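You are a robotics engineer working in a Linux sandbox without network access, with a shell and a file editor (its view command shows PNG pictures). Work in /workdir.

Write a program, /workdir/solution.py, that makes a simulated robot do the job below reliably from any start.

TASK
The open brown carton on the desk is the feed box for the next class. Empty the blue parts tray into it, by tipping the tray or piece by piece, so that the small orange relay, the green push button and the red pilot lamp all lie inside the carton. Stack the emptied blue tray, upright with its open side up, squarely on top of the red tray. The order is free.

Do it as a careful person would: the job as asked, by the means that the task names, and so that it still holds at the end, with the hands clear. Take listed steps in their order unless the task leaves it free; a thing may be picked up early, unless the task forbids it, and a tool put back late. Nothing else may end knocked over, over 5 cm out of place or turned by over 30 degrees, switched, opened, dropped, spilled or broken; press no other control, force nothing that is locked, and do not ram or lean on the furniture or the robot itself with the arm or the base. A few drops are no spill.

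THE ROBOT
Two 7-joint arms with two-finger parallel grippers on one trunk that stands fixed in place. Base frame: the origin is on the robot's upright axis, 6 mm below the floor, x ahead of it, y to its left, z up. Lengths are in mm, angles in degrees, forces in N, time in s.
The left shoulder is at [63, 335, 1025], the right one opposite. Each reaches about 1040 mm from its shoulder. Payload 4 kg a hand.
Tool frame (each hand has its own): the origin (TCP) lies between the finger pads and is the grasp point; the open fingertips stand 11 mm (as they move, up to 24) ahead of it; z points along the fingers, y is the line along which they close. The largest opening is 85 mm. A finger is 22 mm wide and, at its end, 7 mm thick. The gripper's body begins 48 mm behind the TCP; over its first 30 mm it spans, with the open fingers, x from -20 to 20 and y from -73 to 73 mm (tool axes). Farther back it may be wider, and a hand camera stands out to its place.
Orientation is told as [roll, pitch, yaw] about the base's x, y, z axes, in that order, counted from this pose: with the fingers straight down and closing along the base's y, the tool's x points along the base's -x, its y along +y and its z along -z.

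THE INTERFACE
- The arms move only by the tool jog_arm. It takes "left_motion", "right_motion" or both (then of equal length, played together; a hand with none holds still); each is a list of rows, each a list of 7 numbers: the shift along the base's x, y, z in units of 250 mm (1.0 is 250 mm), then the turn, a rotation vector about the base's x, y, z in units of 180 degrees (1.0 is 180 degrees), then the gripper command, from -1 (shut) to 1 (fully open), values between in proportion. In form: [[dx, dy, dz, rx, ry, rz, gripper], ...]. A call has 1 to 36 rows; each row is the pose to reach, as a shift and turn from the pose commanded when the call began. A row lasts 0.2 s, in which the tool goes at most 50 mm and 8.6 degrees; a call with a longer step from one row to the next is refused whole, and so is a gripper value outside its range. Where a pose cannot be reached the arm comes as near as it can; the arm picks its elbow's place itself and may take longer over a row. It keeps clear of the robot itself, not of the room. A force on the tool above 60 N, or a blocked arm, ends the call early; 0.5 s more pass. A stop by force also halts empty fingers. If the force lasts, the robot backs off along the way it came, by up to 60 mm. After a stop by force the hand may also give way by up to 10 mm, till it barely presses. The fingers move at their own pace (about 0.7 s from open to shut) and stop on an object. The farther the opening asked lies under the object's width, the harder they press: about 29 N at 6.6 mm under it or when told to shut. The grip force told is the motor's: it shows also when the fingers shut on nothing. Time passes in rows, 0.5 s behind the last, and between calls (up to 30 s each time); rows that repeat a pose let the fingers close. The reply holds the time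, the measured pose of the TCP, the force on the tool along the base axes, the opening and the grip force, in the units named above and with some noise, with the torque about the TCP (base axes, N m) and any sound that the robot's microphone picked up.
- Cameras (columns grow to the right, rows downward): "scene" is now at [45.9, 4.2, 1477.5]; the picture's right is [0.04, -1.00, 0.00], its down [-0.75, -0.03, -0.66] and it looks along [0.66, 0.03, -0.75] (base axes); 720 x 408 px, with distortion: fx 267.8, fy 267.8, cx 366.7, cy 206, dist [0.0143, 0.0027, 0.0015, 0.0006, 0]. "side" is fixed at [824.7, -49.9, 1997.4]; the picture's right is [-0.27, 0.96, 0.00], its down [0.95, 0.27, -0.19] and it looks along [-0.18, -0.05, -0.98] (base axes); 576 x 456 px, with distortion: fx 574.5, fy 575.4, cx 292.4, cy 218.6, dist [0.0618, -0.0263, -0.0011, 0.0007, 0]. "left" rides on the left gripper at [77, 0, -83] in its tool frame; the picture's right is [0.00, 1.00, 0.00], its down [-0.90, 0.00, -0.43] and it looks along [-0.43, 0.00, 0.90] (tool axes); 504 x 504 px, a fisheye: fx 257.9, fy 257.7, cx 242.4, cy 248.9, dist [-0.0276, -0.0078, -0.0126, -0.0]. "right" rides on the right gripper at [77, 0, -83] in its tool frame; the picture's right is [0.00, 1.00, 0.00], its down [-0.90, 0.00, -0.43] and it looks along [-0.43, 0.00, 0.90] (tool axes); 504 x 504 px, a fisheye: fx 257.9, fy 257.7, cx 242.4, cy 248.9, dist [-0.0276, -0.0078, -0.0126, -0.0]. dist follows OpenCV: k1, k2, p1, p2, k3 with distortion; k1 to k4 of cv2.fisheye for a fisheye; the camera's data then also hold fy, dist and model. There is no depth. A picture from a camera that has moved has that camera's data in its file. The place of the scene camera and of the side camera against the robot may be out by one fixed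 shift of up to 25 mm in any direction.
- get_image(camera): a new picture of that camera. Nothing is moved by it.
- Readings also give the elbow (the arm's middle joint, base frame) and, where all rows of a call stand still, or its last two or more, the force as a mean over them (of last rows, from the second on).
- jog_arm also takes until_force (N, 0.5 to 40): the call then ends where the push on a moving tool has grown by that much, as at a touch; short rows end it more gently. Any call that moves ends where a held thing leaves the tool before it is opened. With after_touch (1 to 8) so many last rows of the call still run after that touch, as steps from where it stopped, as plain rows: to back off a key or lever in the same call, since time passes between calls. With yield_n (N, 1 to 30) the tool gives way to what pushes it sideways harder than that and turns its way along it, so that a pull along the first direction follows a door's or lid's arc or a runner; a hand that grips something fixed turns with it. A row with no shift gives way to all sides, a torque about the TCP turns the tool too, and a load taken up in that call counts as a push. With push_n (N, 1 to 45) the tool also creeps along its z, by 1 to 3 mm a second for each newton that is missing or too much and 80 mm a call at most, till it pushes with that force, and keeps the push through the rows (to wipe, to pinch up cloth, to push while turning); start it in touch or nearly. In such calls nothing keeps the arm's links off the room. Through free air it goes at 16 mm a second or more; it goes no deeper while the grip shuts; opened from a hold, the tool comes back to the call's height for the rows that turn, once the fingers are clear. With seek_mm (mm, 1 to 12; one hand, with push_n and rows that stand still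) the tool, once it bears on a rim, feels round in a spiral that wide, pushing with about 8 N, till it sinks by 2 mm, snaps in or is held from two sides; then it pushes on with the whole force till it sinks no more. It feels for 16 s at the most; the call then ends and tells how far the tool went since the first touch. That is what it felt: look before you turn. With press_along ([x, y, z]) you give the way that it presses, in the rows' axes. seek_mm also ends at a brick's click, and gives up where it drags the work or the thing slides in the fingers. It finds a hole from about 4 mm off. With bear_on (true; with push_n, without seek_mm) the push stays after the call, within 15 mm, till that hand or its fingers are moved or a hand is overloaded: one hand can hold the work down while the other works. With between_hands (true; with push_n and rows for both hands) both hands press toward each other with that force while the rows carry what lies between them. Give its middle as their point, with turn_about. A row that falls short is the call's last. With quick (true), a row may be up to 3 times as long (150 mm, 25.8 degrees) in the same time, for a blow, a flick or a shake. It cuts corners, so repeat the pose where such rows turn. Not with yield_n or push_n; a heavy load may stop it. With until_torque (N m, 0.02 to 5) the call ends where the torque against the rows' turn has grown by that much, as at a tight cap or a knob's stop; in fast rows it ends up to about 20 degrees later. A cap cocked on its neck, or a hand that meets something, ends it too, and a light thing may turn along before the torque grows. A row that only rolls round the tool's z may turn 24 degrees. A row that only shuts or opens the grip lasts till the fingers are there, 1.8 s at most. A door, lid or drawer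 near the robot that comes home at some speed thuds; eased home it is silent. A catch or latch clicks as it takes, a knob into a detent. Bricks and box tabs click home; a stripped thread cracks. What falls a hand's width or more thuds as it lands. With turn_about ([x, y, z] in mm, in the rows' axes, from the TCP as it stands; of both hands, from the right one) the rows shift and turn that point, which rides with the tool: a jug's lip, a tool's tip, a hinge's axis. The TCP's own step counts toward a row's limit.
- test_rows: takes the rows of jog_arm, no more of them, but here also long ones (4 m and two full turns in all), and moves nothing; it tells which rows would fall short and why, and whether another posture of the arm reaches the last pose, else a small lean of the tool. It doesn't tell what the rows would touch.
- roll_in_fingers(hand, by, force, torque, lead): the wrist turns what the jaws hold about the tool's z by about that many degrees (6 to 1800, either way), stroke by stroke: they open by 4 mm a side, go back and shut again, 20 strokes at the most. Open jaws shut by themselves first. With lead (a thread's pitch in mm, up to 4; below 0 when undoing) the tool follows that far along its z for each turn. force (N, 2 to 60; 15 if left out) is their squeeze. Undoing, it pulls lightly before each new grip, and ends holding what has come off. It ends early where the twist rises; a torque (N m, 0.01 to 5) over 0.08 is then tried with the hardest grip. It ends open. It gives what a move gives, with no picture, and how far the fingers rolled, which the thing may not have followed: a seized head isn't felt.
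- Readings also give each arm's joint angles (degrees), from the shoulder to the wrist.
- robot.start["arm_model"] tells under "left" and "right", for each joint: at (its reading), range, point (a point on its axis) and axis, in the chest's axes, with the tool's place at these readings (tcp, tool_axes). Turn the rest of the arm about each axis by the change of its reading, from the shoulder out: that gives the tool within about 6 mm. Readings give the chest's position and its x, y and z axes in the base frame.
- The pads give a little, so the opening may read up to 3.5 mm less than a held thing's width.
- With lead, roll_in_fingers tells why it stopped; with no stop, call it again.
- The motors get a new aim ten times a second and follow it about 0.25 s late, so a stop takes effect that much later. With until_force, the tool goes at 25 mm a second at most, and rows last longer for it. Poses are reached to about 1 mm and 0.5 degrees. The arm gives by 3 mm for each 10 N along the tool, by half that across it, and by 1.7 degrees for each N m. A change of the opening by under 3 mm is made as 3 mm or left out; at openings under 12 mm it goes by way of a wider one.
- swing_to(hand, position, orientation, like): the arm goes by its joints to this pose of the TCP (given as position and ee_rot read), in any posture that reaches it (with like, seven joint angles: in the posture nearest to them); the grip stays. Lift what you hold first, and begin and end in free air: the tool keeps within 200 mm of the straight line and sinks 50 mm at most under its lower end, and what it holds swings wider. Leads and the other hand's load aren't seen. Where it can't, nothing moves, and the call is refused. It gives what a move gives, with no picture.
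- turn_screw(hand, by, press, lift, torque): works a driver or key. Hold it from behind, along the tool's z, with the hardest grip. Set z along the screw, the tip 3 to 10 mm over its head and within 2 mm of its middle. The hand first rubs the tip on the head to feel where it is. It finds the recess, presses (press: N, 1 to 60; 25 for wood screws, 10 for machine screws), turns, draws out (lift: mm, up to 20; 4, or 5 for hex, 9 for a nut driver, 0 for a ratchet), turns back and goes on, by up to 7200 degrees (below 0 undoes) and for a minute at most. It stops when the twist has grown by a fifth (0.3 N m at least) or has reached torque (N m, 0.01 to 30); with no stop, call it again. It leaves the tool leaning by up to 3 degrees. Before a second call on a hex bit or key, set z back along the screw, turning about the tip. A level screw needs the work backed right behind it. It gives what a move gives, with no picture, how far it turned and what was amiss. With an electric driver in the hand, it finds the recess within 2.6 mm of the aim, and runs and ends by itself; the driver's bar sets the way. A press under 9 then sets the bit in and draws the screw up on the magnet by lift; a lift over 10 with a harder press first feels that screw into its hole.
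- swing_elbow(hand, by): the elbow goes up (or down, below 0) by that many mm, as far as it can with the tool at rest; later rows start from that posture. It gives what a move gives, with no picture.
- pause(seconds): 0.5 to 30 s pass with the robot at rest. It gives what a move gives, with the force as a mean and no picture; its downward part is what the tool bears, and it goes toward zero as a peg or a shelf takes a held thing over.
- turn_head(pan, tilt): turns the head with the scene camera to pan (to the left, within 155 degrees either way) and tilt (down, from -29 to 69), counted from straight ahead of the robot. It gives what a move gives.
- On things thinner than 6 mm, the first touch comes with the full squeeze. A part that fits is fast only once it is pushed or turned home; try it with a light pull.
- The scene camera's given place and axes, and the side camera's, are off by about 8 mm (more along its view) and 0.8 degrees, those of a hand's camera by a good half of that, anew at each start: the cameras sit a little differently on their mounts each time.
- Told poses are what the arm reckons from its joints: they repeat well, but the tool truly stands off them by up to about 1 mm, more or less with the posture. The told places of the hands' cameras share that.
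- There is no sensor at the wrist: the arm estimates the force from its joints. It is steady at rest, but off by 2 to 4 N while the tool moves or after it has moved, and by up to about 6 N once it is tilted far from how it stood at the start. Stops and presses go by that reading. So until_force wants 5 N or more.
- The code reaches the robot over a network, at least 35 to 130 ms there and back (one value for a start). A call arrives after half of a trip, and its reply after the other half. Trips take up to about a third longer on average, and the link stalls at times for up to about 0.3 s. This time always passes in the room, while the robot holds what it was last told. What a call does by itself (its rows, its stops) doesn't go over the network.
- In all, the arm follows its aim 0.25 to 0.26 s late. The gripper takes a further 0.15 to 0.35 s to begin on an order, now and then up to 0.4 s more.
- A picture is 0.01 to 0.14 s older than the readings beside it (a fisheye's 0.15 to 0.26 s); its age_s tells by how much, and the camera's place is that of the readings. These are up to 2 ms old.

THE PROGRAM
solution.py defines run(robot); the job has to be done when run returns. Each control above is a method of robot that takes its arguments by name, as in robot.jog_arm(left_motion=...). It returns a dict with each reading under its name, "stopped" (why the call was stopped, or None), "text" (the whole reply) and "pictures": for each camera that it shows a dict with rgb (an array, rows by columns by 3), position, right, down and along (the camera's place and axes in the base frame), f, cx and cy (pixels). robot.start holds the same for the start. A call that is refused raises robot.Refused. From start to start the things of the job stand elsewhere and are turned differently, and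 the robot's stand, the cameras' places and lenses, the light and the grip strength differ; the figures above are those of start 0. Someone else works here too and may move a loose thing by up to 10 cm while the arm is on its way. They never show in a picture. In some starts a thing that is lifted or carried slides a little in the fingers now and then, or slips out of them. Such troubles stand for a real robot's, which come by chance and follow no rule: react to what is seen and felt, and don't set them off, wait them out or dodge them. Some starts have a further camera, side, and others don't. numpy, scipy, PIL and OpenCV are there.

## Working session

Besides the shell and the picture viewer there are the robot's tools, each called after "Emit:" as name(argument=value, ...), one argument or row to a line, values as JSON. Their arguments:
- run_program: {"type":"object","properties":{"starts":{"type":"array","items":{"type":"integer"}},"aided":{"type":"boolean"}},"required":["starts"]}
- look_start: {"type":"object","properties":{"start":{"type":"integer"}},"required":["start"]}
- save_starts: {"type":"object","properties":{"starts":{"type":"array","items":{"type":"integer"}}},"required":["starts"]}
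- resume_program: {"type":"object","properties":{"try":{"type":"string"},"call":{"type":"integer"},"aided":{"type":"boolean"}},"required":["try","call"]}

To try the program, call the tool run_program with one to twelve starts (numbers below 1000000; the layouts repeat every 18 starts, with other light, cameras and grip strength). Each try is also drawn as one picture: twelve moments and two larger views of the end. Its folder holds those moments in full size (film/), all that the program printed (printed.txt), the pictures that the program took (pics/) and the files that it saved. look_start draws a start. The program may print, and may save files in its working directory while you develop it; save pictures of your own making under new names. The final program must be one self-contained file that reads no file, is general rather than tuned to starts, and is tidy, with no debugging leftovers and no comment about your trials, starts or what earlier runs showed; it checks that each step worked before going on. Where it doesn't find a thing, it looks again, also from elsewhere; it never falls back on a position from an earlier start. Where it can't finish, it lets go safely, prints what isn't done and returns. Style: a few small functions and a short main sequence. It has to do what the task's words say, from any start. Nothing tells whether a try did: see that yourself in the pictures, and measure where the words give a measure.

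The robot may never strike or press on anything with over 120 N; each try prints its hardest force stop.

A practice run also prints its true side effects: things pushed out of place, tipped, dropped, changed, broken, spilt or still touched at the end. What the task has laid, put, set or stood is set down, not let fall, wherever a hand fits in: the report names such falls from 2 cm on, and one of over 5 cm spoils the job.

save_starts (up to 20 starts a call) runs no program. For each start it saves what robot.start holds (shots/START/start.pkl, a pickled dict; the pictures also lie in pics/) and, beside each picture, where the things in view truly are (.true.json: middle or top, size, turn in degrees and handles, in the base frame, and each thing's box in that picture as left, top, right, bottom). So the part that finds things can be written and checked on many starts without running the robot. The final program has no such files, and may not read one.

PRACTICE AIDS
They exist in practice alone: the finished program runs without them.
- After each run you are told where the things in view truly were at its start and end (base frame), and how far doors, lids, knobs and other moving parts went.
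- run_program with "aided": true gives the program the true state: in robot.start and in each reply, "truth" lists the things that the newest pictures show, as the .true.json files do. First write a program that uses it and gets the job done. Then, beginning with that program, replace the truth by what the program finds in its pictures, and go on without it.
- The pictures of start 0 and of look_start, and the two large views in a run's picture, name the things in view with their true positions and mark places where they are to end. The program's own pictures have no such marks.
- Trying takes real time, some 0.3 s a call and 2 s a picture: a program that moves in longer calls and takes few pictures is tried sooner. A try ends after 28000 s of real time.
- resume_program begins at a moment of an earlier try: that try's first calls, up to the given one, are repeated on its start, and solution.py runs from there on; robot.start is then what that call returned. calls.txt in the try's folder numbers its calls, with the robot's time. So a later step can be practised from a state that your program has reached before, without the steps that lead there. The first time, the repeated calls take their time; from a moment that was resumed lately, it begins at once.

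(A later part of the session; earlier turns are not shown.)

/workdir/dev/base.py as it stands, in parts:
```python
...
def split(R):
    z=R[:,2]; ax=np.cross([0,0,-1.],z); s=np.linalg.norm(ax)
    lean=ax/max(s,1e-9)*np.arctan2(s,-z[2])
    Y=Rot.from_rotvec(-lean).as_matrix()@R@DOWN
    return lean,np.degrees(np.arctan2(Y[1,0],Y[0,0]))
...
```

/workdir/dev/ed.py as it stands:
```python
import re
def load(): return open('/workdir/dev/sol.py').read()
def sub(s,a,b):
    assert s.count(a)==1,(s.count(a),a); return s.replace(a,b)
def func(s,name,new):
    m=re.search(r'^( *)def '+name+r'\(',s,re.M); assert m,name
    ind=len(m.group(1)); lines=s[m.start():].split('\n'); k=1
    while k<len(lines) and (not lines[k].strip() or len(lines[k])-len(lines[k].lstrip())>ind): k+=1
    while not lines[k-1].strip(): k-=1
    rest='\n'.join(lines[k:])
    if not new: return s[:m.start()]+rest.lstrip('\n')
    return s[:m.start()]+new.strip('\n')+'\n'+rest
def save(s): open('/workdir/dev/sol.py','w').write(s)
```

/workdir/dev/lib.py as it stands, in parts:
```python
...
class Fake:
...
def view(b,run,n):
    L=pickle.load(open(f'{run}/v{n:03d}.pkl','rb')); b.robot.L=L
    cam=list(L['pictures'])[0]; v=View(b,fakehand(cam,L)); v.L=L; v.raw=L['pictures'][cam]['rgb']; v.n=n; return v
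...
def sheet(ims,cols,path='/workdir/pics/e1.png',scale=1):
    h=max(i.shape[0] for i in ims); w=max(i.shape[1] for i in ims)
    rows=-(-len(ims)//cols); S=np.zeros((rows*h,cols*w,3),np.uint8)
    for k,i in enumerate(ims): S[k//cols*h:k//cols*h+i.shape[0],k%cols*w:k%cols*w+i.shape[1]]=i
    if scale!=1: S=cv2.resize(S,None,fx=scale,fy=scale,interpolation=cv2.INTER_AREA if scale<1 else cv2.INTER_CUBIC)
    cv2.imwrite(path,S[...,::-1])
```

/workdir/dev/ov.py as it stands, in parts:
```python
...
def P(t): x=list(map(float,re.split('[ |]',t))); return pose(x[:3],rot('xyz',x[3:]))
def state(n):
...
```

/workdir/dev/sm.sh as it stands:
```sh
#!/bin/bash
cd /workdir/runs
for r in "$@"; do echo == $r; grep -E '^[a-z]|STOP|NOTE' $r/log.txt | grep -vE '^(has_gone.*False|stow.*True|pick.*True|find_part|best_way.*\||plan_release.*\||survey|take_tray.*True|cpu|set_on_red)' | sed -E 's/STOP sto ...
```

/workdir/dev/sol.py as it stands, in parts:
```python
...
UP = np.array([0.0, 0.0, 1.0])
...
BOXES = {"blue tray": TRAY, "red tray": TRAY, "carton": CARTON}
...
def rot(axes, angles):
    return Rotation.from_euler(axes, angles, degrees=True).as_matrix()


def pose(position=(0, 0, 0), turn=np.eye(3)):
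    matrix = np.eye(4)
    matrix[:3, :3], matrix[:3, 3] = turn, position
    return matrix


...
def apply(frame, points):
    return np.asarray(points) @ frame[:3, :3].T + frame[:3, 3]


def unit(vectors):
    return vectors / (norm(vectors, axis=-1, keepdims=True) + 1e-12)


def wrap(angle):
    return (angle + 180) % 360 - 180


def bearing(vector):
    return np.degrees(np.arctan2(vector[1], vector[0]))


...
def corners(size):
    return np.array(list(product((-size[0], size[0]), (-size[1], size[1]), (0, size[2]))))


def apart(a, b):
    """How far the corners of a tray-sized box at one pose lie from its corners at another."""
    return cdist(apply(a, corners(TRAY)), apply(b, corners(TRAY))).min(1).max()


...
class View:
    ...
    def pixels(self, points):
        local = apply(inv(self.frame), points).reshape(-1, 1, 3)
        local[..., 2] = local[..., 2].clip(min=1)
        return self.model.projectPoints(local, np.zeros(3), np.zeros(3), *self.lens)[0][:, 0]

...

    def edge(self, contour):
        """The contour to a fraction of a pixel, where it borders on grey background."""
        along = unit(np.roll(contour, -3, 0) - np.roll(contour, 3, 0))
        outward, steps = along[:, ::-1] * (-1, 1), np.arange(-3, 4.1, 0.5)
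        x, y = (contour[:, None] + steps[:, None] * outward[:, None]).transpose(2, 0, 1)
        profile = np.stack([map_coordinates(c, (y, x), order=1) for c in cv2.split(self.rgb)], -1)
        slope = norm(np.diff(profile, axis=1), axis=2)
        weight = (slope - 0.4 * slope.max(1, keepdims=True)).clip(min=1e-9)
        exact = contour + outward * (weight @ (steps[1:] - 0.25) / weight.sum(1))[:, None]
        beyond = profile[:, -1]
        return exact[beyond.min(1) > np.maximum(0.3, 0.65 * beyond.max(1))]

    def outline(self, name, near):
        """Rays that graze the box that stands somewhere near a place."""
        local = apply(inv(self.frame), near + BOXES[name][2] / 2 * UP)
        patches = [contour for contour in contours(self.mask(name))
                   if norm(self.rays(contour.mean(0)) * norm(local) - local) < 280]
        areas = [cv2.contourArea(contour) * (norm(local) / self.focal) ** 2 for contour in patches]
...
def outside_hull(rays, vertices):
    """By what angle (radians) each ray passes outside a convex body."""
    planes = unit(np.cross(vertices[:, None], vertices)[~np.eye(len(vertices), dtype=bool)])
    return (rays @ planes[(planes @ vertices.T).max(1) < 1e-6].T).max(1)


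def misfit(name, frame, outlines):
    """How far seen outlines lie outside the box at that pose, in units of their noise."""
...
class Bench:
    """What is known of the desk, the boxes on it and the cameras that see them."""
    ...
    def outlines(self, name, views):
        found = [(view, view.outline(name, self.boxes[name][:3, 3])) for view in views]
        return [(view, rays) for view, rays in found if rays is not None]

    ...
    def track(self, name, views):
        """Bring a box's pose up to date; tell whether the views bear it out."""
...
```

```bash
cd /workdir/runs; for r in 013_start2 013_start16; do echo == $r; awk '/^stacked/{f=1} f' $r/log.txt | sed -E 's/ c\([^)]*\) [0-9./]* r\(.*//; s/STOP stopped in row [0-9]+ \([a-z]+ hand\):/STOP/; s/; the commanded.*\[/ [/; s/NOTE stopped.*//' | cut -c1-190 | sed -n '2p;9,44p'; done
```

```text
== 013_start2
plan_grip -> [left (3.7 88.0 58.6|0.0 18.0 180.0)] 1s
   #117 t244 L take_tray/grip [561.7, 349.7, 872.0] o 4.0 q [30, 43, 38, 89, -8, 58, -91]
take_tray left (3.7 88.0 58.6|0.0 18.0 180.0) -> True 1s
   #118 t247 L stack_tray/carry_tray [561.0, 349.7, 1096.7] o 4.0 q [30, 31, 42, 64, -2, 91, -88]
      TRUE parts tray 649.0 354.0 1074.0 95.0 0
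      TRUE parts tray 649.0 354.0 1073.0 95.0 0
  look [v63 v64] 2.02 b(650.0 355.0 1037.9|0.1 -0.2 95.0) 251/0.84/0.00
   #121 t255 L stack_tray/carry_tray [640.4, 89.5, 1097.5] o 4.0 q [35, 33, 17, 55, -3, 76, -23]
      TRUE parts tray 640.0 2.0 1074.0 2.0 0
  look [v65 v66] 3.82 b(641.1 1.5 1039.0|0.0 0.0 1.6) 147/0.91/0.00
plan_grip -> [right (3.7 -88.0 58.6|0.0 18.0 180.0)] 0s
   #124 t259 R take_tray/approach [629.7, -86.2, 1149.7] o 26.4 q [33, 32, 15, 46, -2, 86, -20]
  look [v67 v68] 3.11 b(641.8 2.5 1038.6|0.6 0.1 2.1) 206/0.90/0.01
   #127 t261 R approach/feel [630.7, -86.7, 1150.2] o 26.4 q [33, 32, 15, 46, -2, 86, -20]
  look [v69 v70] 1.23 b(642.1 2.8 1038.2|0.9 -0.1 2.1) 203/0.89/0.01
   #130 t265 R take_tray/feel [649.1, -86.7, 1095.9] o 26.4 q [32, 33, 14, 55, -3, 75, -19]
  look [v71 v72] 1.70 b(643.1 2.9 1037.5|0.6 -0.2 2.1) 175/0.91/0.01
   #133 t267 R take_tray/grip [648.9, -86.1, 1095.4] o 4.0 q [32, 34, 14, 55, -3, 75, -19]
take_tray right (3.7 -88.0 58.6|0.0 18.0 180.0) -> True 1s
   #134 t269 L release_tray/grip [640.6, 89.3, 1097.4] o 25.9 q [35, 33, 17, 55, -2, 76, -23]
   #135 t271 L release_tray/withdraw [640.5, 89.2, 1097.3] o 25.9 q [35, 33, 17, 55, -2, 76, -23]
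   #136 t272 L carry_tray/park [567.3, 181.1, 1111.0] o 26.4 q [31, 18, 17, 75, -1, 71, -17] STOP the arm was blocked [0.5, 3.4, -1.9] NOTE stops so far: 1 
   #138 t275 R stack_tray/carry_tray [611.0, 0.2, 1091.5] o 4.0 q [36, 34, 14, 55, -12, 75, -20] NOTE stops so far: 1
   #139 t276 R stack_tray/carry_tray [611.2, -0.3, 1082.7] o 4.0 q [36, 34, 14, 57, -12, 73, -20] NOTE stops so far: 1
      TRUE parts tray 597.0 89.0 1075.0 6.0 10
  look [v73 v74] 6.40 b(598.3 95.4 1039.0|9.4 1.3 5.6) 124/0.82/0.02
   #142 t280 R stack_tray/carry_tray [601.0, -33.0, 1090.1] o 4.0 q [37, 32, 18, 57, -11, 77, -21] STOP the arm was blocked [-4.0, 5.3, -0.9] NOTE stops so far: 2 
   #144 t282 R stack_tray/carry_tray [600.9, -32.2, 1087.8] o 4.0 q [37, 32, 18, 58, -12, 76, -21] NOTE stops so far: 2
      TRUE parts tray 592.0 58.0 1075.0 2.0 7
  look [v75 v76] 1.86 b(593.2 62.2 1039.8|6.5 2.7 2.0) 143/0.79/0.01
   #147 t285 R stack_tray/carry_tray [597.1, -56.8, 1094.7] o 4.0 q [37, 30, 21, 61, -13, 76, -21] STOP the arm was blocked [-2.5, 5.7, -4.9] NOTE stops so far: 3 
   #149 t288 R stack_tray/carry_tray [597.0, -55.0, 1087.4] o 4.0 q [36, 29, 20, 63, -15, 73, -20] NOTE stops so far: 3
      TRUE parts tray 594.0 35.0 1079.0 -1.0 10
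  look [v77 v78] 4.07 b(595.9 41.8 1043.5|9.6 1.8 -1.4) 151/0.82/0.01
   #152 t291 R stack_tray/carry_tray [601.4, -84.2, 1090.0] o 4.0 q [36, 30, 24, 61, -14, 78, -20] STOP the arm was blocked [-2.6, 2.0, -4.8] NOTE stops so far: 4 
   #154 t294 R stack_tray/carry_tray [601.7, -82.5, 1088.6] o 4.0 q [36, 30, 24, 61, -15, 77, -20] NOTE stops so far: 4
      TRUE parts tray 603.0 8.0 1076.0 -4.0 7
== 013_start16
plan_grip -> [left (128.0 -5.4 59.3|-0.0 27.0 90.0)] 0s
   #117 t249 L take_tray/grip [787.6, 389.7, 868.9] o 3.9 q [-1, 49, 13, 70, -26, 37, 29]
take_tray left (128.0 -5.4 59.3|-0.0 27.0 90.0) -> True 1s
   #118 t252 L stack_tray/carry_tray [788.1, 390.0, 1094.3] o 3.9 q [0, 42, 20, 43, -21, 71, 19]
      TRUE parts tray 773.0 264.0 1068.0 86.0 1
  look [v63 v64] 2.92 b(773.7 264.1 1031.5|0.0 -0.7 85.6) 235/0.98/0.00
   #121 t257 L stack_tray/carry_tray [639.2, 127.3, 1095.4] o 3.9 q [43, 25, 29, 73, -4, 59, -20]
      TRUE parts tray 640.0 0.0 1072.0 92.0 0
  look [v65 v66] 1.53 b(640.2 -0.6 1035.8|-0.1 0.1 92.6) 183/0.89/0.01
plan_grip -> [right (-128.0 -3.7 58.6|-0.0 18.0 90.0)] 0s
   #124 t261 R take_tray/approach [632.4, -128.8, 1146.2] o 26.4 q [22, 29, 0, 52, 6, 82, -20]
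  look [v67 v68] 4.12 b(641.5 -3.5 1036.4|0.1 -0.0 92.9) 180/0.81/0.02
   #127 t263 R approach/feel [632.4, -128.8, 1147.5] o 26.4 q [22, 29, 0, 52, 6, 82, -20]
  look [v69 v70] 1.73 b(640.8 -3.7 1036.9|0.2 0.3 92.8) 178/0.79/0.02
   #130 t267 R take_tray/feel [651.0, -131.1, 1095.9] o 26.4 q [21, 32, 0, 57, 6, 75, -19]
  look [v71 v72] 3.66 b(642.1 -4.7 1035.5|-0.2 0.7 92.4) 144/0.77/0.01
   #133 t270 R take_tray/grip [651.3, -130.0, 1095.8] o 3.9 q [21, 32, 0, 57, 6, 75, -19]
take_tray right (-128.0 -3.7 58.6|-0.0 18.0 90.0) -> True 1s
   #134 t272 L release_tray/grip [639.2, 127.5, 1095.4] o 26.1 q [43, 25, 29, 73, -4, 59, -20]
   #135 t273 L release_tray/withdraw [639.2, 127.5, 1095.4] o 26.1 q [43, 25, 29, 73, -4, 59, -20]
   #136 t275 L carry_tray/park [561.4, 216.2, 1112.1] o 27.3 q [38, 13, 29, 85, -2, 62, -13] STOP the arm was blocked [-1.6, 2.5, 3.0] NOTE stops so far: 1 
   #138 t278 R stack_tray/carry_tray [614.0, -44.7, 1091.0] o 4.5 q [25, 32, -1, 57, -3, 75, -19] NOTE stops so far: 1
   #139 t279 R stack_tray/carry_tray [615.1, -45.0, 1078.3] o 3.9 q [25, 32, -1, 60, -3, 72, -19] NOTE stops so far: 1
      TRUE parts tray 592.0 84.0 1074.0 97.0 9
  look [v73 v74] 6.35 b(592.6 85.5 1035.5|1.6 -7.7 97.3) 178/0.80/0.01
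   #142 t282 R stack_tray/carry_tray [602.5, -84.2, 1089.9] o 4.5 q [25, 29, 4, 62, -4, 75, -19] STOP the arm was blocked [1.4, 5.0, -1.9] NOTE stops so far: 2 
   #144 t285 R stack_tray/carry_tray [601.4, -82.7, 1083.1] o 3.9 q [25, 29, 3, 64, -5, 73, -19] NOTE stops so far: 2
      TRUE parts tray 587.0 48.0 1076.0 93.0 8
  look [v75 v76] 3.28 b(587.5 48.5 1037.5|2.6 -6.9 93.5) 143/0.79/0.01
   #147 t288 R stack_tray/carry_tray [596.0, -111.5, 1092.6] o 6.3 q [24, 26, 7, 67, -7, 73, -17] STOP the arm was blocked [0.0, 5.9, -2.0] NOTE stops so far: 3 
   #149 t291 R stack_tray/carry_tray [596.0, -109.6, 1082.2] o 3.9 q [24, 26, 7, 69, -8, 71, -17] NOTE stops so far: 3
      TRUE parts tray 588.0 22.0 1078.0 91.0 9
  look [v77 v78] 1.52 b(588.7 23.5 1039.5|2.0 -8.2 90.6) 146/0.82/0.00
   #152 t294 R stack_tray/carry_tray [597.9, -137.2, 1093.1] o 4.5 q [24, 25, 10, 67, -9, 73, -15] STOP the arm was blocked [0.5, 4.2, -2.1] NOTE stops so far: 4 
   #154 t296 R stack_tray/carry_tray [598.6, -134.5, 1082.1] o 3.9 q [23, 25, 9, 70, -10, 71, -15] NOTE stops so far: 4
      TRUE parts tray 594.0 -3.0 1078.0 89.0 10
  look [v79 v80] 2.42 b(595.9 -1.2 1040.3|1.4 -8.7 88.7) 153/0.85/0.00
```

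View /workdir/runs/013_start17/film.png

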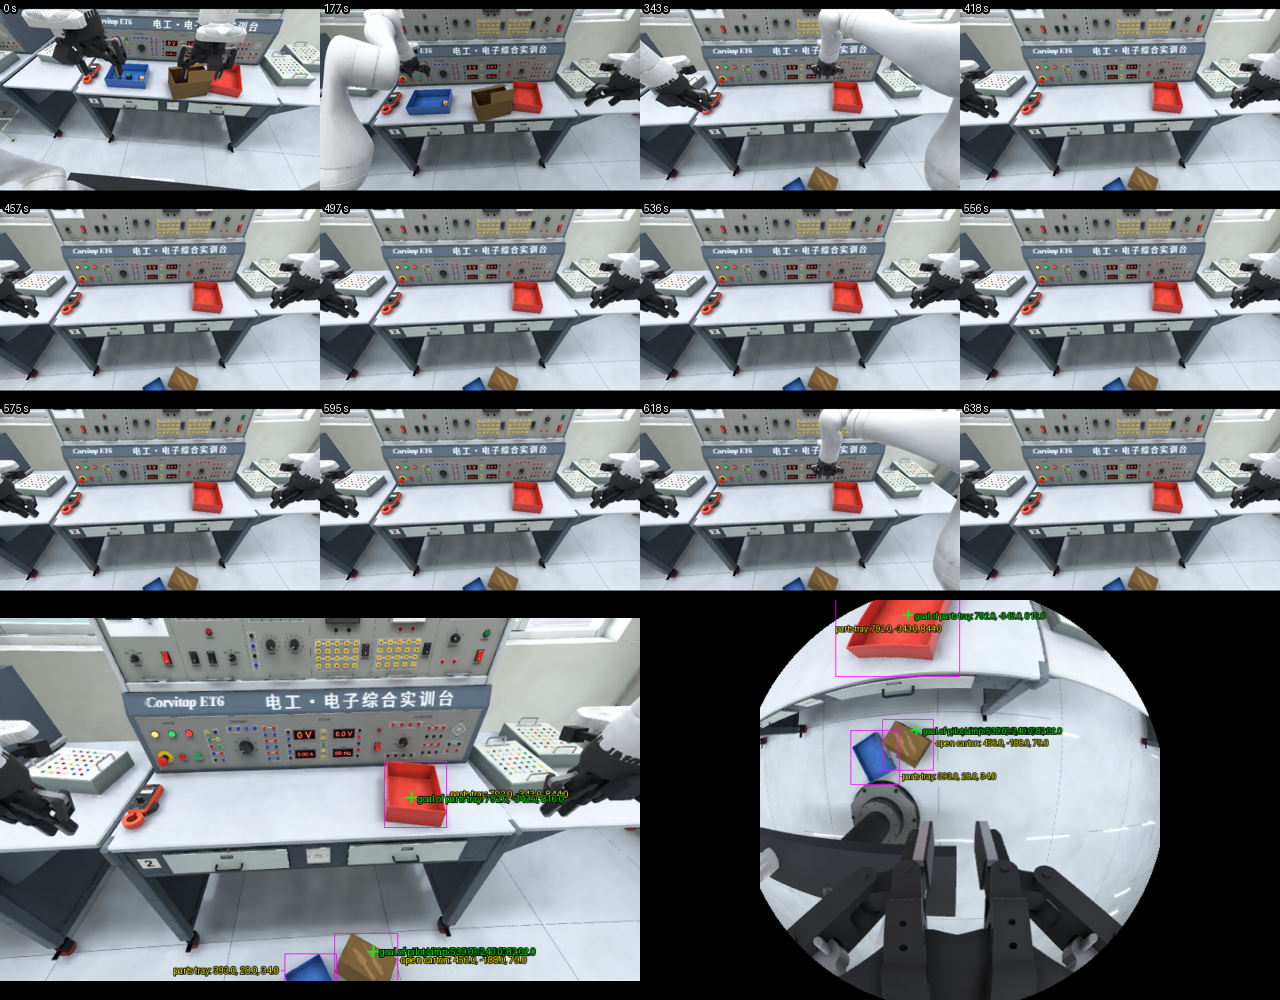

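```bash
cd /workdir/runs; for r in 013_start11 013_start17; do grep -B2 -m1 'carry_tray/park' $r/log.txt | cut -c1-150; done; cd ../dev; ./sm.sh 013_start14 013_start7 | cut -c1-170; ./sm.sh 013_start11 013_start16 013_start17 013_start2 | grep -E '^==|left the tool|^pick|^stow|^drag|^has_gone' | cut -c1-150
```

```text
   #134 t267 L release_tray/grip [640.4, 127.8, 1096.7] o 25.9 q [26, 37, 14, 45, -6, 89, -16]
   #135 t269 L release_tray/withdraw [640.4, 127.8, 1096.7] o 25.9 q [26, 37, 14, 45, -6, 89, -16]
   #136 t271 L carry_tray/park [555.4, 216.7, 1110.7] o 26.8 q [22, 20, 14, 72, -5, 79, -9] STOP stopped in row 6 (right hand): the arm was blocked; t
   #134 t282 L release_tray/grip [640.9, 87.4, 1089.7] o 25.9 q [43, 46, 61, 43, -41, 96, -6]
   #135 t284 L release_tray/withdraw [640.9, 87.4, 1089.7] o 25.9 q [43, 46, 61, 43, -41, 96, -6]
   #136 t285 L carry_tray/park [562.6, 165.7, 1104.5] o 26.4 q [53, 30, 67, 73, -36, 84, 8] STOP stopped in row 6 (right hand): the arm was blocked; t
== 013_start14
   #97 t244 L pick/withdraw [705.8, 121.5, 948.0] o 0.0 q [17, 60, -2, 26, 1, 94, 76] STOP stopped in row 5 (left hand): the held thing left the tool; the commanded pose 
pick S(button blue tray [705.5 121.2] [32. 28.] 86) left (705.5 121.2 841.8|0.0 0.0 86.2) 48.20 -> False 1s
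   #139 t326 L pick/withdraw [728.5, 125.7, 958.8] o 0.0 q [28, 46, 4, 59, 22, 60, 106] STOP stopped in row 5 (left hand): the held thing left the tool; the commanded pos
pick S(button blue tray [758.2 140.4] [46. 34.] 41) left (751.6 136.9 846.1|-6.0 -27.0 41.0) 53.79 -> False 1s
stacked -> False 0s
plan_grip -> [right (-128.0 -7.1 60.3|0.0 36.0 90.0)] 0s
take_tray right (-128.0 -7.1 60.3|0.0 36.0 90.0) -> False 1s
stacked -> False 0s
plan_grip -> [right (-128.0 -7.1 60.3|0.0 36.0 90.0)] 0s
take_tray right (-128.0 -7.1 60.3|0.0 36.0 90.0) -> False 1s
stacked -> False 0s
plan_grip -> [right (-128.0 -7.1 60.3|0.0 36.0 90.0)] 0s
   #228 t491 R set_on_red/feel [511.7, -470.3, 947.1] o 4.1 q [13, 29, 13, 99, 34, 58, -112] TOUCH [2.2, 0.0, -1.6] NOTE stopped in row 5 (right hand): the force on the t
stacked -> False 0s
plan_grip -> [right (-128.0 -3.7 58.6|0.0 -18.0 -90.0)] 0s
   #278 t564 R set_on_red/feel [511.3, -466.0, 940.9] o 4.1 q [-6, 26, 0, 96, 21, 58, 84] TOUCH [1.2, 2.0, -3.4] NOTE stopped in row 6 (right hand): the force on the tool
stacked -> False 0s
plan_grip -> [right (-128.0 -3.7 58.6|0.0 -18.0 -90.0)] 0s
   #328 t636 R set_on_red/feel [511.2, -466.1, 944.3] o 4.1 q [-7, 26, -2, 96, 22, 58, 83] TOUCH [0.6, -0.5, -3.4] NOTE stopped in row 7 (right hand): the force on the to
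stacked -> True 0s
stacked -> True 0s
== 013_start7
   #59 t148 L pick/withdraw [637.0, 312.1, 1018.1] o 0.0 q [-1, 39, -7, 56, 4, 85, 87] STOP stopped in row 8 (left hand): the held thing left the tool; the commanded pose
pick S(button blue tray [637.7 312.1] [32. 28.] 89) left (637.7 312.1 844.0|0.0 0.0 88.5) 48.33 -> False 1s
stacked -> False 0s
plan_grip -> [right (-128.0 -8.5 61.5|0.0 45.0 90.0)] 0s
stacked -> True 0s
stacked -> True 0s
== 013_start11
== 013_start16
== 013_start17
== 013_start2
```

```bash
cd /workdir/runs; grep -E '^  (mounts|console)' 013_start14/log.txt; awk '/^stacked/{f=1} f' 013_start14/log.txt | grep -E '^  look|^[a-z]|TRUE|approach/feel' | sed -E 's/-0\.0/0/g; s/ 0\.0/ 0/g; s/\|0\.0/|0/g' | cut -c1-200 | head -75
```

```text
  mounts (-14.0 15.3 -3.9|0.6 0.0 -0.1) (1.8 -1.9 -1.5|-0.2 -0.3 0.0) (1.7 -8.8 0.1|0.5 0.1 -0.6)
  mounts (-14.6 14.5 -3.3|0.6 0.0 -0.1) (1.9 -2.2 -1.2|-0.2 -0.3 0.1) (2.4 -9.2 0.6|0.5 0.0 -0.6)
  mounts (-14.9 15.4 -3.6|0.6 0.0 -0.1) (2.3 -1.9 -1.6|-0.2 -0.4 0.0) (1.9 -8.6 -0.0|0.5 0.1 -0.6)
  console (930.0 -61.0 812.8|0.0 0.0 -3.7) 932
stacked -> False 0s
plan_grip -> [right (-128.0 -7.1 60.3|0 36.0 90.0)] 0s
  look [v91 v92] 1.85 b(705.1 121.7 812.8|0 0 86.3) 397/0.99/0.00 c(634.9 -198.2 812.8|0 0 84.6) 317/0.93/0.00 r(637.8 -461.5 812.8|0 0 0.2) 257/0.85/0.07
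   #182 t410 R approach/feel [672.1, -5.5, 917.6] o 26.0 q [34, 42, -6, 80, 47, 39, -74]
  look [v93 v94] 15.38 b(705.4 120.4 812.8|0 0 86.4) 361/0.91/0.00 c(634.8 -198.6 812.8|0 0 84.5) 283/0.91/0.00 r(632.0 -456.9 812.8|0 0 3.2) 157/0.41/0.01
take_tray right (-128.0 -7.1 60.3|0 36.0 90.0) -> False 1s
  look [v95] 12.65 b(705.4 120.4 812.8|0 0 86.4) 244/0.98/0.00 c(634.8 -198.6 812.8|0 0 84.5) 215/0.90/0.00 r(636.3 -461.0 812.8|0 0 0.7) 162/0.77/0.02
stacked -> False 0s
plan_grip -> [right (-128.0 -7.1 60.3|0 36.0 90.0)] 0s
  look [v96 v97] 3.09 b(705.5 122.3 812.8|0 0 86.5) 398/0.99/0.00 c(635.4 -198.5 812.8|0 0 84.6) 318/0.94/0.01 r(638.1 -461.6 812.8|0 0 0.2) 259/0.84/0.08
   #191 t430 R approach/feel [672.1, -5.9, 917.6] o 26.0 q [35, 42, -4, 80, 45, 38, -73]
  look [v98 v99] 16.88 b(705.4 120.4 812.8|0 0 86.5) 361/0.90/0.00 c(634.9 -198.6 812.8|0 0 84.5) 281/0.85/0.01 r(631.9 -456.6 812.8|0 0 3.5) 156/0.37/0.00
take_tray right (-128.0 -7.1 60.3|0 36.0 90.0) -> False 1s
  look [v100] 13.95 b(705.4 120.4 812.8|0 0 86.5) 243/0.97/0.00 c(634.9 -198.6 812.8|0 0 84.5) 215/0.90/0.00 r(636.2 -461.0 812.8|0 0 0.7) 162/0.77/0.03
stacked -> False 0s
plan_grip -> [right (-128.0 -7.1 60.3|0 36.0 90.0)] 0s
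  look [v101 v102] 2.89 b(705.4 121.8 812.8|0 0 86.3) 397/0.99/0.00 c(635.3 -198.4 812.8|0 0 84.6) 318/0.94/0.00 r(638.0 -461.5 812.8|0 0 0.3) 257/0.84/0.07
   #200 t450 R approach/feel [672.0, -6.1, 917.5] o 26.0 q [37, 42, -2, 80, 43, 37, -72]
  look [v103 v104] 1.83 b(705.5 120.4 812.8|0 0 86.5) 363/0.90/0.00 c(634.9 -198.5 812.8|0 0 84.4) 275/0.75/0.00 r(638.0 -461.5 812.8|0 0 0.3) 148/0.17/0.11
  look [v105 v106] 1.21 b(706.0 120.2 812.8|0 0 86.4) 345/0.91/0.00 c(635.2 -198.5 812.8|0 0 84.1) 290/0.64/0.02 r(638.0 -461.5 812.8|0 0 0.3) 120/0.19/0.11
take_tray right (-128.0 -7.1 60.3|0 36.0 90.0) -> True 2s
      TRUE parts tray 705.0 120.0 1071.0 87.0 1
      TRUE parts tray 706.0 119.0 1071.0 87.0 1
  look [v107 v108] 3.30 b(704.7 118.6 1036.3|0.2 0.7 86.6) 322/0.92/0.02 c(636.3 -198.5 812.8|0 0 84.3) 277/0.90/0.01 r(638.2 -461.2 812.8|0 0 0.3) 275/0.78/0.05
      TRUE parts tray 638.0 -463.0 1068.0 0 2
  look [v109 v110 v111] 6.89 b(636.8 -463.6 1033.5|-1.6 0 0.4) 426/0.88/0.02 c(636.2 -198.8 812.8|0 0 84.4) 379/0.92/0.01 r(639.4 -463.0 812.8|0 0 -0.1) 223/0.78/0.06
      TRUE parts tray 642.0 -464.0 998.0 0 0
  look [v112 v113 v114] 2.10 b(639.9 -463.2 964.2|-0.6 -0.2 -0.5) 325/0.81/0.01 c(636.1 -198.7 812.8|0 0 84.3) 380/0.91/0.01 r(640.0 -463.3 812.8|0 0 -0.2) 208/0.73/0.08
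      TRUE parts tray 642.0 -463.0 936.0 0 0
  look [v115 v116 v117] 2.09 b(639.9 -462.7 901.9|0.1 0.3 -0.1) 270/0.79/0.00 c(636.2 -198.7 812.8|0 0 84.4) 374/0.93/0.01 r(639.1 -464.0 812.8|0 0 -0.5) 125/0.55/0.10
      TRUE parts tray 641.0 -465.0 924.0 -1.0 0
  look [v118 v119 v120] 1.06 b(639.9 -464.5 890.5|0.5 -0.2 -0.7) 280/0.76/0.00 c(636.1 -198.7 812.8|0 0 84.3) 374/0.93/0.01 r(639.1 -464.1 812.8|0 0 -0.6) 105/0.60/0.12
      TRUE parts tray 640.0 -465.0 918.0 0 0
  look [v121 v122 v123] 18.78 b(639.3 -463.9 882.8|0 0 -0.6) 357/0.79/0.05 c(636.2 -198.8 812.8|0 0 84.3) 373/0.93/0.01 r(632.4 -458.2 812.8|0 0 -177.0) 101/0.72/0.00
set_on_red right (638.0 -461.5 882.8|0 0 0.3) -> None 3s
  look [v124] 00 b(639.3 -463.9 882.8|0 0 -0.6) 108/0.88/0.00 c(636.2 -198.8 812.8|0 0 84.3) 220/0.90/0.00 r(632.4 -458.2 812.8|0 0 -177.0) 57/0.88/0.00
stacked -> False 0s
plan_grip -> [right (-128.0 -3.7 58.6|0 -18.0 -90.0)] 0s
  look [v125 v126] 1.61 b(639.7 -464.7 882.8|0 0 -0.3) 299/0.89/0.02 c(635.9 -197.8 812.8|0 0 84.3) 318/0.90/0.01 r(632.4 -458.2 812.8|0 0 -177.0) 54/0.89/0.02
   #241 t517 R approach/feel [511.5, -449.5, 994.0] o 26.0 q [-3, 23, 0, 90, 20, 68, 85]
  look [v127 v128] 1.86 b(639.5 -464.9 882.8|0 0 -0.9) 207/0.70/0.01 c(636.1 -197.7 812.8|0 0 84.3) 298/0.90/0.01 r(632.4 -458.2 812.8|0 0 -177.0) 55/0.85/0.02
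  look [v129 v130] 1.38 b(640.2 -464.8 882.8|0 0 -0.6) 198/0.54/0.00 c(636.1 -197.7 812.8|0 0 84.3) 217/0.87/0.01 r(632.4 -458.2 812.8|0 0 -177.0) 54/0.87/0.02
take_tray right (-128.0 -3.7 58.6|0 -18.0 -90.0) -> True 2s
      TRUE parts tray 639.0 -465.0 997.0 -1.0 1
  look [v131 v132] 4.30 b(638.8 -467.0 960.8|-0.5 0.1 -1.0) 252/0.68/0.01 c(636.1 -197.7 812.8|0 0 84.3) 216/0.88/0.02 r(632.4 -458.2 812.8|0 0 -177.0) 101/0.66/0.01
      TRUE parts tray 633.0 -456.0 999.0 3.0 1
  look [v133 v134 v135] 16.05 b(632.2 -456.9 963.2|-0.2 0.4 3.1) 277/0.78/0.00 c(636.1 -197.9 812.8|0 0 84.3) 430/0.88/0.01 r(639.9 -462.6 812.8|0 0 -179.8) 158/0.67/0.08
set_on_red right (632.4 -458.2 882.8|0 0 3.0) -> None 1s
  look [v136 v137] 0.77 b(632.2 -456.5 963.1|0.1 0.4 3.0) 266/0.72/0.00 c(636.1 -197.8 812.8|0 0 84.3) 297/0.92/0.01 r(639.9 -462.6 812.8|0 0 -179.8) 97/0.56/0.13
      TRUE parts tray 640.0 -463.0 998.0 0 0
  look [v138 v139 v140] 1.27 b(640.4 -463.5 962.6|-0.2 -0.2 0.2) 378/0.70/0.01 c(636.2 -198.7 812.8|0 0 84.4) 347/0.86/0.01 r(640.3 -462.9 812.8|0 0 -179.8) 166/0.69/0.09
      TRUE parts tray 640.0 -462.0 998.0 0 0
  look [v141 v142 v143] 0.64 b(640.2 -462.9 963.0|-0.2 0 0.1) 280/0.76/0.00 c(636.3 -198.6 812.8|0 0 84.4) 345/0.86/0.01 r(640.3 -462.8 812.8|0 0 -179.8) 166/0.69/0.09
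      TRUE parts tray 641.0 -462.0 939.0 0 0
  look [v144 v145 v146] 1.03 b(640.3 -462.4 903.9|0.2 0.1 0.2) 352/0.70/0.00 c(636.2 -198.7 812.8|0 0 84.4) 346/0.87/0.01 r(640.1 -463.1 812.8|0 0 -179.9) 142/0.59/0.11
      TRUE parts tray 640.0 -463.0 924.0 0 0
  look [v147 v148 v149] 2.89 b(639.7 -462.7 889.3|0.3 -0.1 0.2) 254/0.68/0.01 c(636.2 -198.6 812.8|0 0 84.4) 343/0.86/0.01 r(639.1 -463.9 812.8|0 0 179.5) 111/0.64/0.13
      TRUE parts tray 640.0 -464.0 918.0 -1.0 0
  look [v150 v151 v152] 1.43 b(639.1 -464.0 882.8|0 0 -0.4) 421/0.85/0.02 c(636.1 -197.8 812.8|0 0 84.3) 448/0.89/0.01 r(639.1 -464.3 812.8|0 0 179.2) 106/0.62/0.13
set_on_red right (639.9 -462.6 882.8|0 0 0.2) -> None 5s
  look [v153] 20.04 b(639.1 -464.0 882.8|0 0 -0.4) 110/0.90/0.01 c(636.1 -197.8 812.8|0 0 84.3) 219/0.88/0.02 r(632.3 -458.1 812.8|0 0 -176.8) 55/0.89/0.00
stacked -> False 0s
plan_grip -> [right (-128.0 -3.7 58.6|0 -18.0 -90.0)] 0s
  look [v154 v155] 0.41 b(639.5 -464.0 882.8|0 0 -0.4) 308/0.88/0.02 c(636.0 -197.9 812.8|0 0 84.3) 321/0.91/0.01 r(632.3 -458.1 812.8|0 0 -176.8) 54/0.87/0.02
   #291 t589 R approach/feel [511.3, -450.2, 994.5] o 26.0 q [-5, 23, -2, 90, 20, 68, 85]
  look [v156 v157] 1.39 b(639.4 -463.8 882.8|0 0 -0.8) 204/0.75/0.00 c(636.1 -197.7 812.8|0 0 84.3) 297/0.89/0.01 r(632.3 -458.1 812.8|0 0 -176.8) 54/0.87/0.02
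  look [v158 v159] 0.37 b(639.5 -463.8 882.8|0 0 -0.7) 220/0.60/0.00 c(636.1 -197.7 812.8|0 0 84.3) 217/0.87/0.02 r(632.3 -458.1 812.8|0 0 -176.8) 54/0.87/0.02
take_tray right (-128.0 -3.7 58.6|0 -18.0 -90.0) -> True 1s
      TRUE parts tray 638.0 -464.0 991.0 -1.0 1
  look [v160 v161] 4.98 b(638.0 -464.8 956.8|0.1 0.9 -1.2) 244/0.70/0.01 c(636.1 -197.7 812.8|0 0 84.3) 217/0.86/0.02 r(632.3 -458.1 812.8|0 0 -176.8) 98/0.68/0.02
      TRUE parts tray 633.0 -457.0 999.0 4.0 1
  look [v162 v163 v164] 15.91 b(632.4 -458.1 963.7|-0.8 -0.5 3.3) 372/0.75/0.01 c(636.2 -197.8 812.8|0 0 84.3) 432/0.88/0.01 r(639.9 -462.3 812.8|0 0 -179.6) 217/0.74/0.06
set_on_red right (632.3 -458.1 882.8|0 0 3.2) -> None 1s
  look [v165 v166] 0.81 b(632.7 -458.1 963.2|-0.9 -0.6 3.4) 174/0.77/0.01 c(636.0 -197.7 812.8|0 0 84.3) 297/0.90/0.01 r(639.9 -462.3 812.8|0 0 -179.6) 96/0.57/0.15
      TRUE parts tray 640.0 -462.0 997.0 1.0 0
```

```bash
cd /workdir/dev; cat > ovz.py <<'EOF'
# zoomed overlay: ovz.py rundir cols box n...
import sys
box=sys.argv.pop(3)
from ov import *
name={x[0]:x for x in BOXES}[box]; ims=[]; W=int(os.environ.get('W',480))
for n in map(int,sys.argv[3:]):
    state(n); v=view(b,run,n); T=b.boxes[name]
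    if os.environ.get('POSE'): T=P(os.environ['POSE'])
    px=v.pixels(apply(T,corners(BOXES[name]))); c=(px.min(0)+px.max(0))/2; rad=np.ptp(px,axis=0).max()*0.7; k=W/(2*rad)
    M=np.array([[k,0,W/2-k*c[0]],[0,k,W/2-k*c[1]]]); im=cv2.warpAffine(v.raw,M,(W,W),flags=cv2.INTER_CUBIC)
    for _,r in b.outlines(name,[v]):
        e=misfit(name,T,[(v,r)])
        for p,x in zip(v.pixels(apply(v.frame,r*100)),e): cv2.circle(im,(M@np.r_[p,1]).round().astype(int),1,(0,255,0) if abs(x)<2 else (255,0,255) if x>0 else (255,255,0),-1)
    for p in px: cv2.circle(im,(M@np.r_[p,1]).round().astype(int),3,(0,0,0),-1)
    cv2.putText(im,str(n),(5,22),0,0.7,(255,255,0),2); ims.append(im)
sheet(ims,cols)
EOF
POSE="639 -462 812.8|0 0 0" python ovz.py 013_start14 3 r 90 93 153
```

```text
(no output)
```

View /workdir/pics/e1.png

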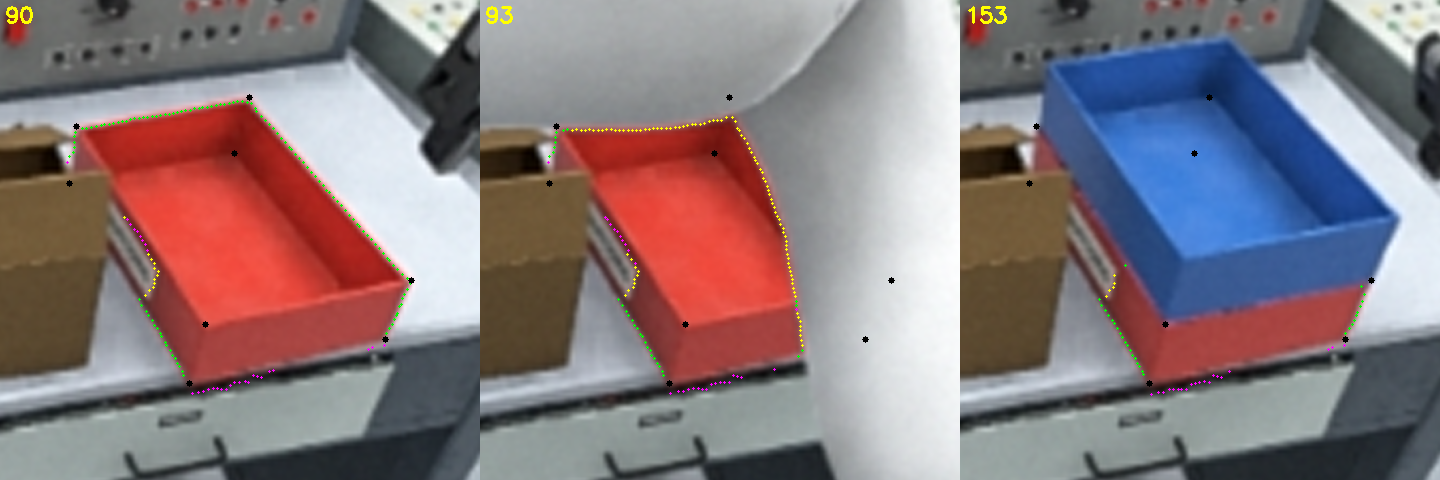

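```bash
cd /workdir/dev; cat > replay.py <<'EOF'
# replay the logged looks: replay.py glob [verbose]
from lib import *
import re
def P(t): x=list(map(float,re.split('[ |]',t))); return pose(x[:3],rot('xyz',x[3:]))
def truth(vs,name,near):
    c=[t for v in vs for t in v.L.get('truth',[]) if t['name']==('open carton' if name=='carton' else 'parts tray')]
    h=98 if name=='carton' else 35
    c=[pose(np.array(t['centre'])-h*UP,rot('z',t['yaw'])) for t in c if (t.get('tilt') or 0)<4]
    c=[T for T in c if norm((T-near)[:3,3])<40]
    return c[-1] if c else None
E={}; bad=[]
for run in sorted(sum((glob.glob('/workdir/runs/'+g) for g in sys.argv[1].split(',')),[])):
    b=Bench(Fake()); n=0
    for l in open(run+'/log.txt'):
        if 'blocked' in l: break
        if l.startswith('  mounts'): b.mounts.update(zip(b.mounts,map(P,re.findall(r'\(([^)]*)\)',l))))
        if not l.startswith('  look'): continue
        logged={{x[0]:x for x in BOXES}[k]:P(t) for k,t in re.findall(r' ([bcr])\(([^)]*)\)',l)}
        ids=list(map(int,re.findall(r'v(\d+)',l)))
        if not ids: b.boxes=dict(logged); b.desk=logged['carton'][2,3]; continue
        n+=1
        if ids[0]<50 and n%3: continue
        vs=[view(b,run,k) for k in ids]; B=logged['blue tray']
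        held=B[2,2]<0.9999999 or min(abs(B[2,3]-b.desk),abs(B[2,3]-b.desk-70))>0.3
        b.hands[0].load=np.eye(4) if held else None
        if held or apart(B,b.boxes['blue tray'])>12 and B[2,3]>b.desk+30: b.boxes['blue tray']=B
        for name in BOXES:
            ok=b.track(name,vs); T=truth(vs,name,logged[name])
            if T is None: continue
            e=norm((T-b.boxes[name])[:2,3]); a=abs(wrap(2*(bearing(T[:3,0])-bearing(b.boxes[name][:3,0])))/2)
            E.setdefault(name+' held'*int(held and name[0]=='b'),[]).append((e,a,ok))
            if e>5 or a>2.5: bad.append('%s v%d %s %.0f %.1f'%(run[-11:],ids[0],name[0],e,a))
for k,v in E.items(): v=np.array(v); print(k,len(v),'pos',np.percentile(v[:,0],(50,90,99,100)).round(1),'ang',np.percentile(v[:,1],(50,90,99,100)).round(1),'seen %.2f'%v[:,2].mean())
print(len(bad),'; '.join(bad[:14]))
EOF
cat > e5.py <<'EOF'
from ed import *
s=load()
s=func(s,'edge','''
    def edge(self, contour):
        """The contour to a fraction of a pixel, where it borders cleanly on grey background."""
        def steepest(values):
            slope = norm(np.diff(values, axis=1), axis=2)
            weight = (slope - 0.4 * slope.max(1, keepdims=True)).clip(min=1e-9)
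            return weight @ (steps[1:] - 0.25) / weight.sum(1)

        along = unit(np.roll(contour, -3, 0) - np.roll(contour, 3, 0))
        outward, steps = along[:, ::-1] * (-1, 1), np.arange(-3, 4.1, 0.5)
        x, y = (contour[:, None] + steps[:, None] * outward[:, None]).transpose(2, 0, 1)
        profile = np.stack([map_coordinates(c, (y, x), order=1) for c in cv2.split(self.rgb)], -1)
        shift, beyond = steepest(profile), profile[:, -1]
        grey = beyond.min(1) > np.maximum(0.3, 0.65 * beyond.max(1))
        clean = abs(steepest(profile - profile.mean(2, keepdims=True)) - shift) < 0.8
        return (contour + outward * shift[:, None])[grey & clean]
''')
s=sub(s,'< 1e-6].T).max(1)','< 1e-6].T).max(1, initial=-1)')
save(s)
EOF
mkdir -p /tmp/old; cp sol.py lib.py replay.py /tmp/old/; sed -i "s#/workdir/dev#/tmp/old#" /tmp/old/lib.py; python e5.py; G='012_start3,012_start13,012_start12,013_*'; time (python /tmp/old/replay.py "$G" > /tmp/a.txt & python replay.py "$G" > /tmp/b.txt; wait); cat /tmp/a.txt /tmp/b.txt
```

```text
blue tray 219 pos [1.1 2.2 3.6 5.9] ang [0.3 0.6 0.9 1. ] seen 1.00
red tray 315 pos [1.5 2.6 8.4 9.6] ang [0.3 0.6 3.2 3.4] seen 0.99
carton 316 pos [1.3 2.4 2.9 3.3] ang [0.3 0.6 0.9 0.9] seen 1.00
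blue tray held 95 pos [1.3 2.4 4.  5.1] ang [0.3 0.6 0.8 0.8] seen 1.00
19 012_start12 v20 b 6 0.8; 012_start12 v50 b 5 0.9; 013_start14 v93 r 9 3.1; 013_start14 v95 r 9 3.1; 013_start14 v98 r 10 3.4; 013_start14 v121 r 8 3.0; 013_start14 v124 r 8 3.0; 013_start14 v125 r 8 3.0; 013_start14 v127 r 8 3.0; 013_start14 v129 r 8 3.0; 013_start14 v131 r 8 3.0; 013_start14 v136 r 8 2.2; 013_start14 v153 r 8 3.2; 013_start14 v154 r 8 3.2
blue tray 219 pos [1.1 2.4 3.4 4.7] ang [0.2 0.6 0.7 0.9] seen 1.00
red tray 315 pos [ 1.5  2.9  3.6 60.1] ang [0.2 0.6 0.7 1.9] seen 0.99
carton 316 pos [1.4 2.2 2.7 2.9] ang [0.3 0.5 0.7 0.7] seen 1.00
blue tray held 95 pos [1.2 2.3 4.4 5. ] ang [0.3 0.6 0.8 0.8] seen 1.00
3 013_start14 v103 r 60 1.9; 013_start14 v105 r 60 1.9; 013_start16 v71 b 5 0.3
real	1m58.090s
user	3m37.086s
sys	0m1.411s
```

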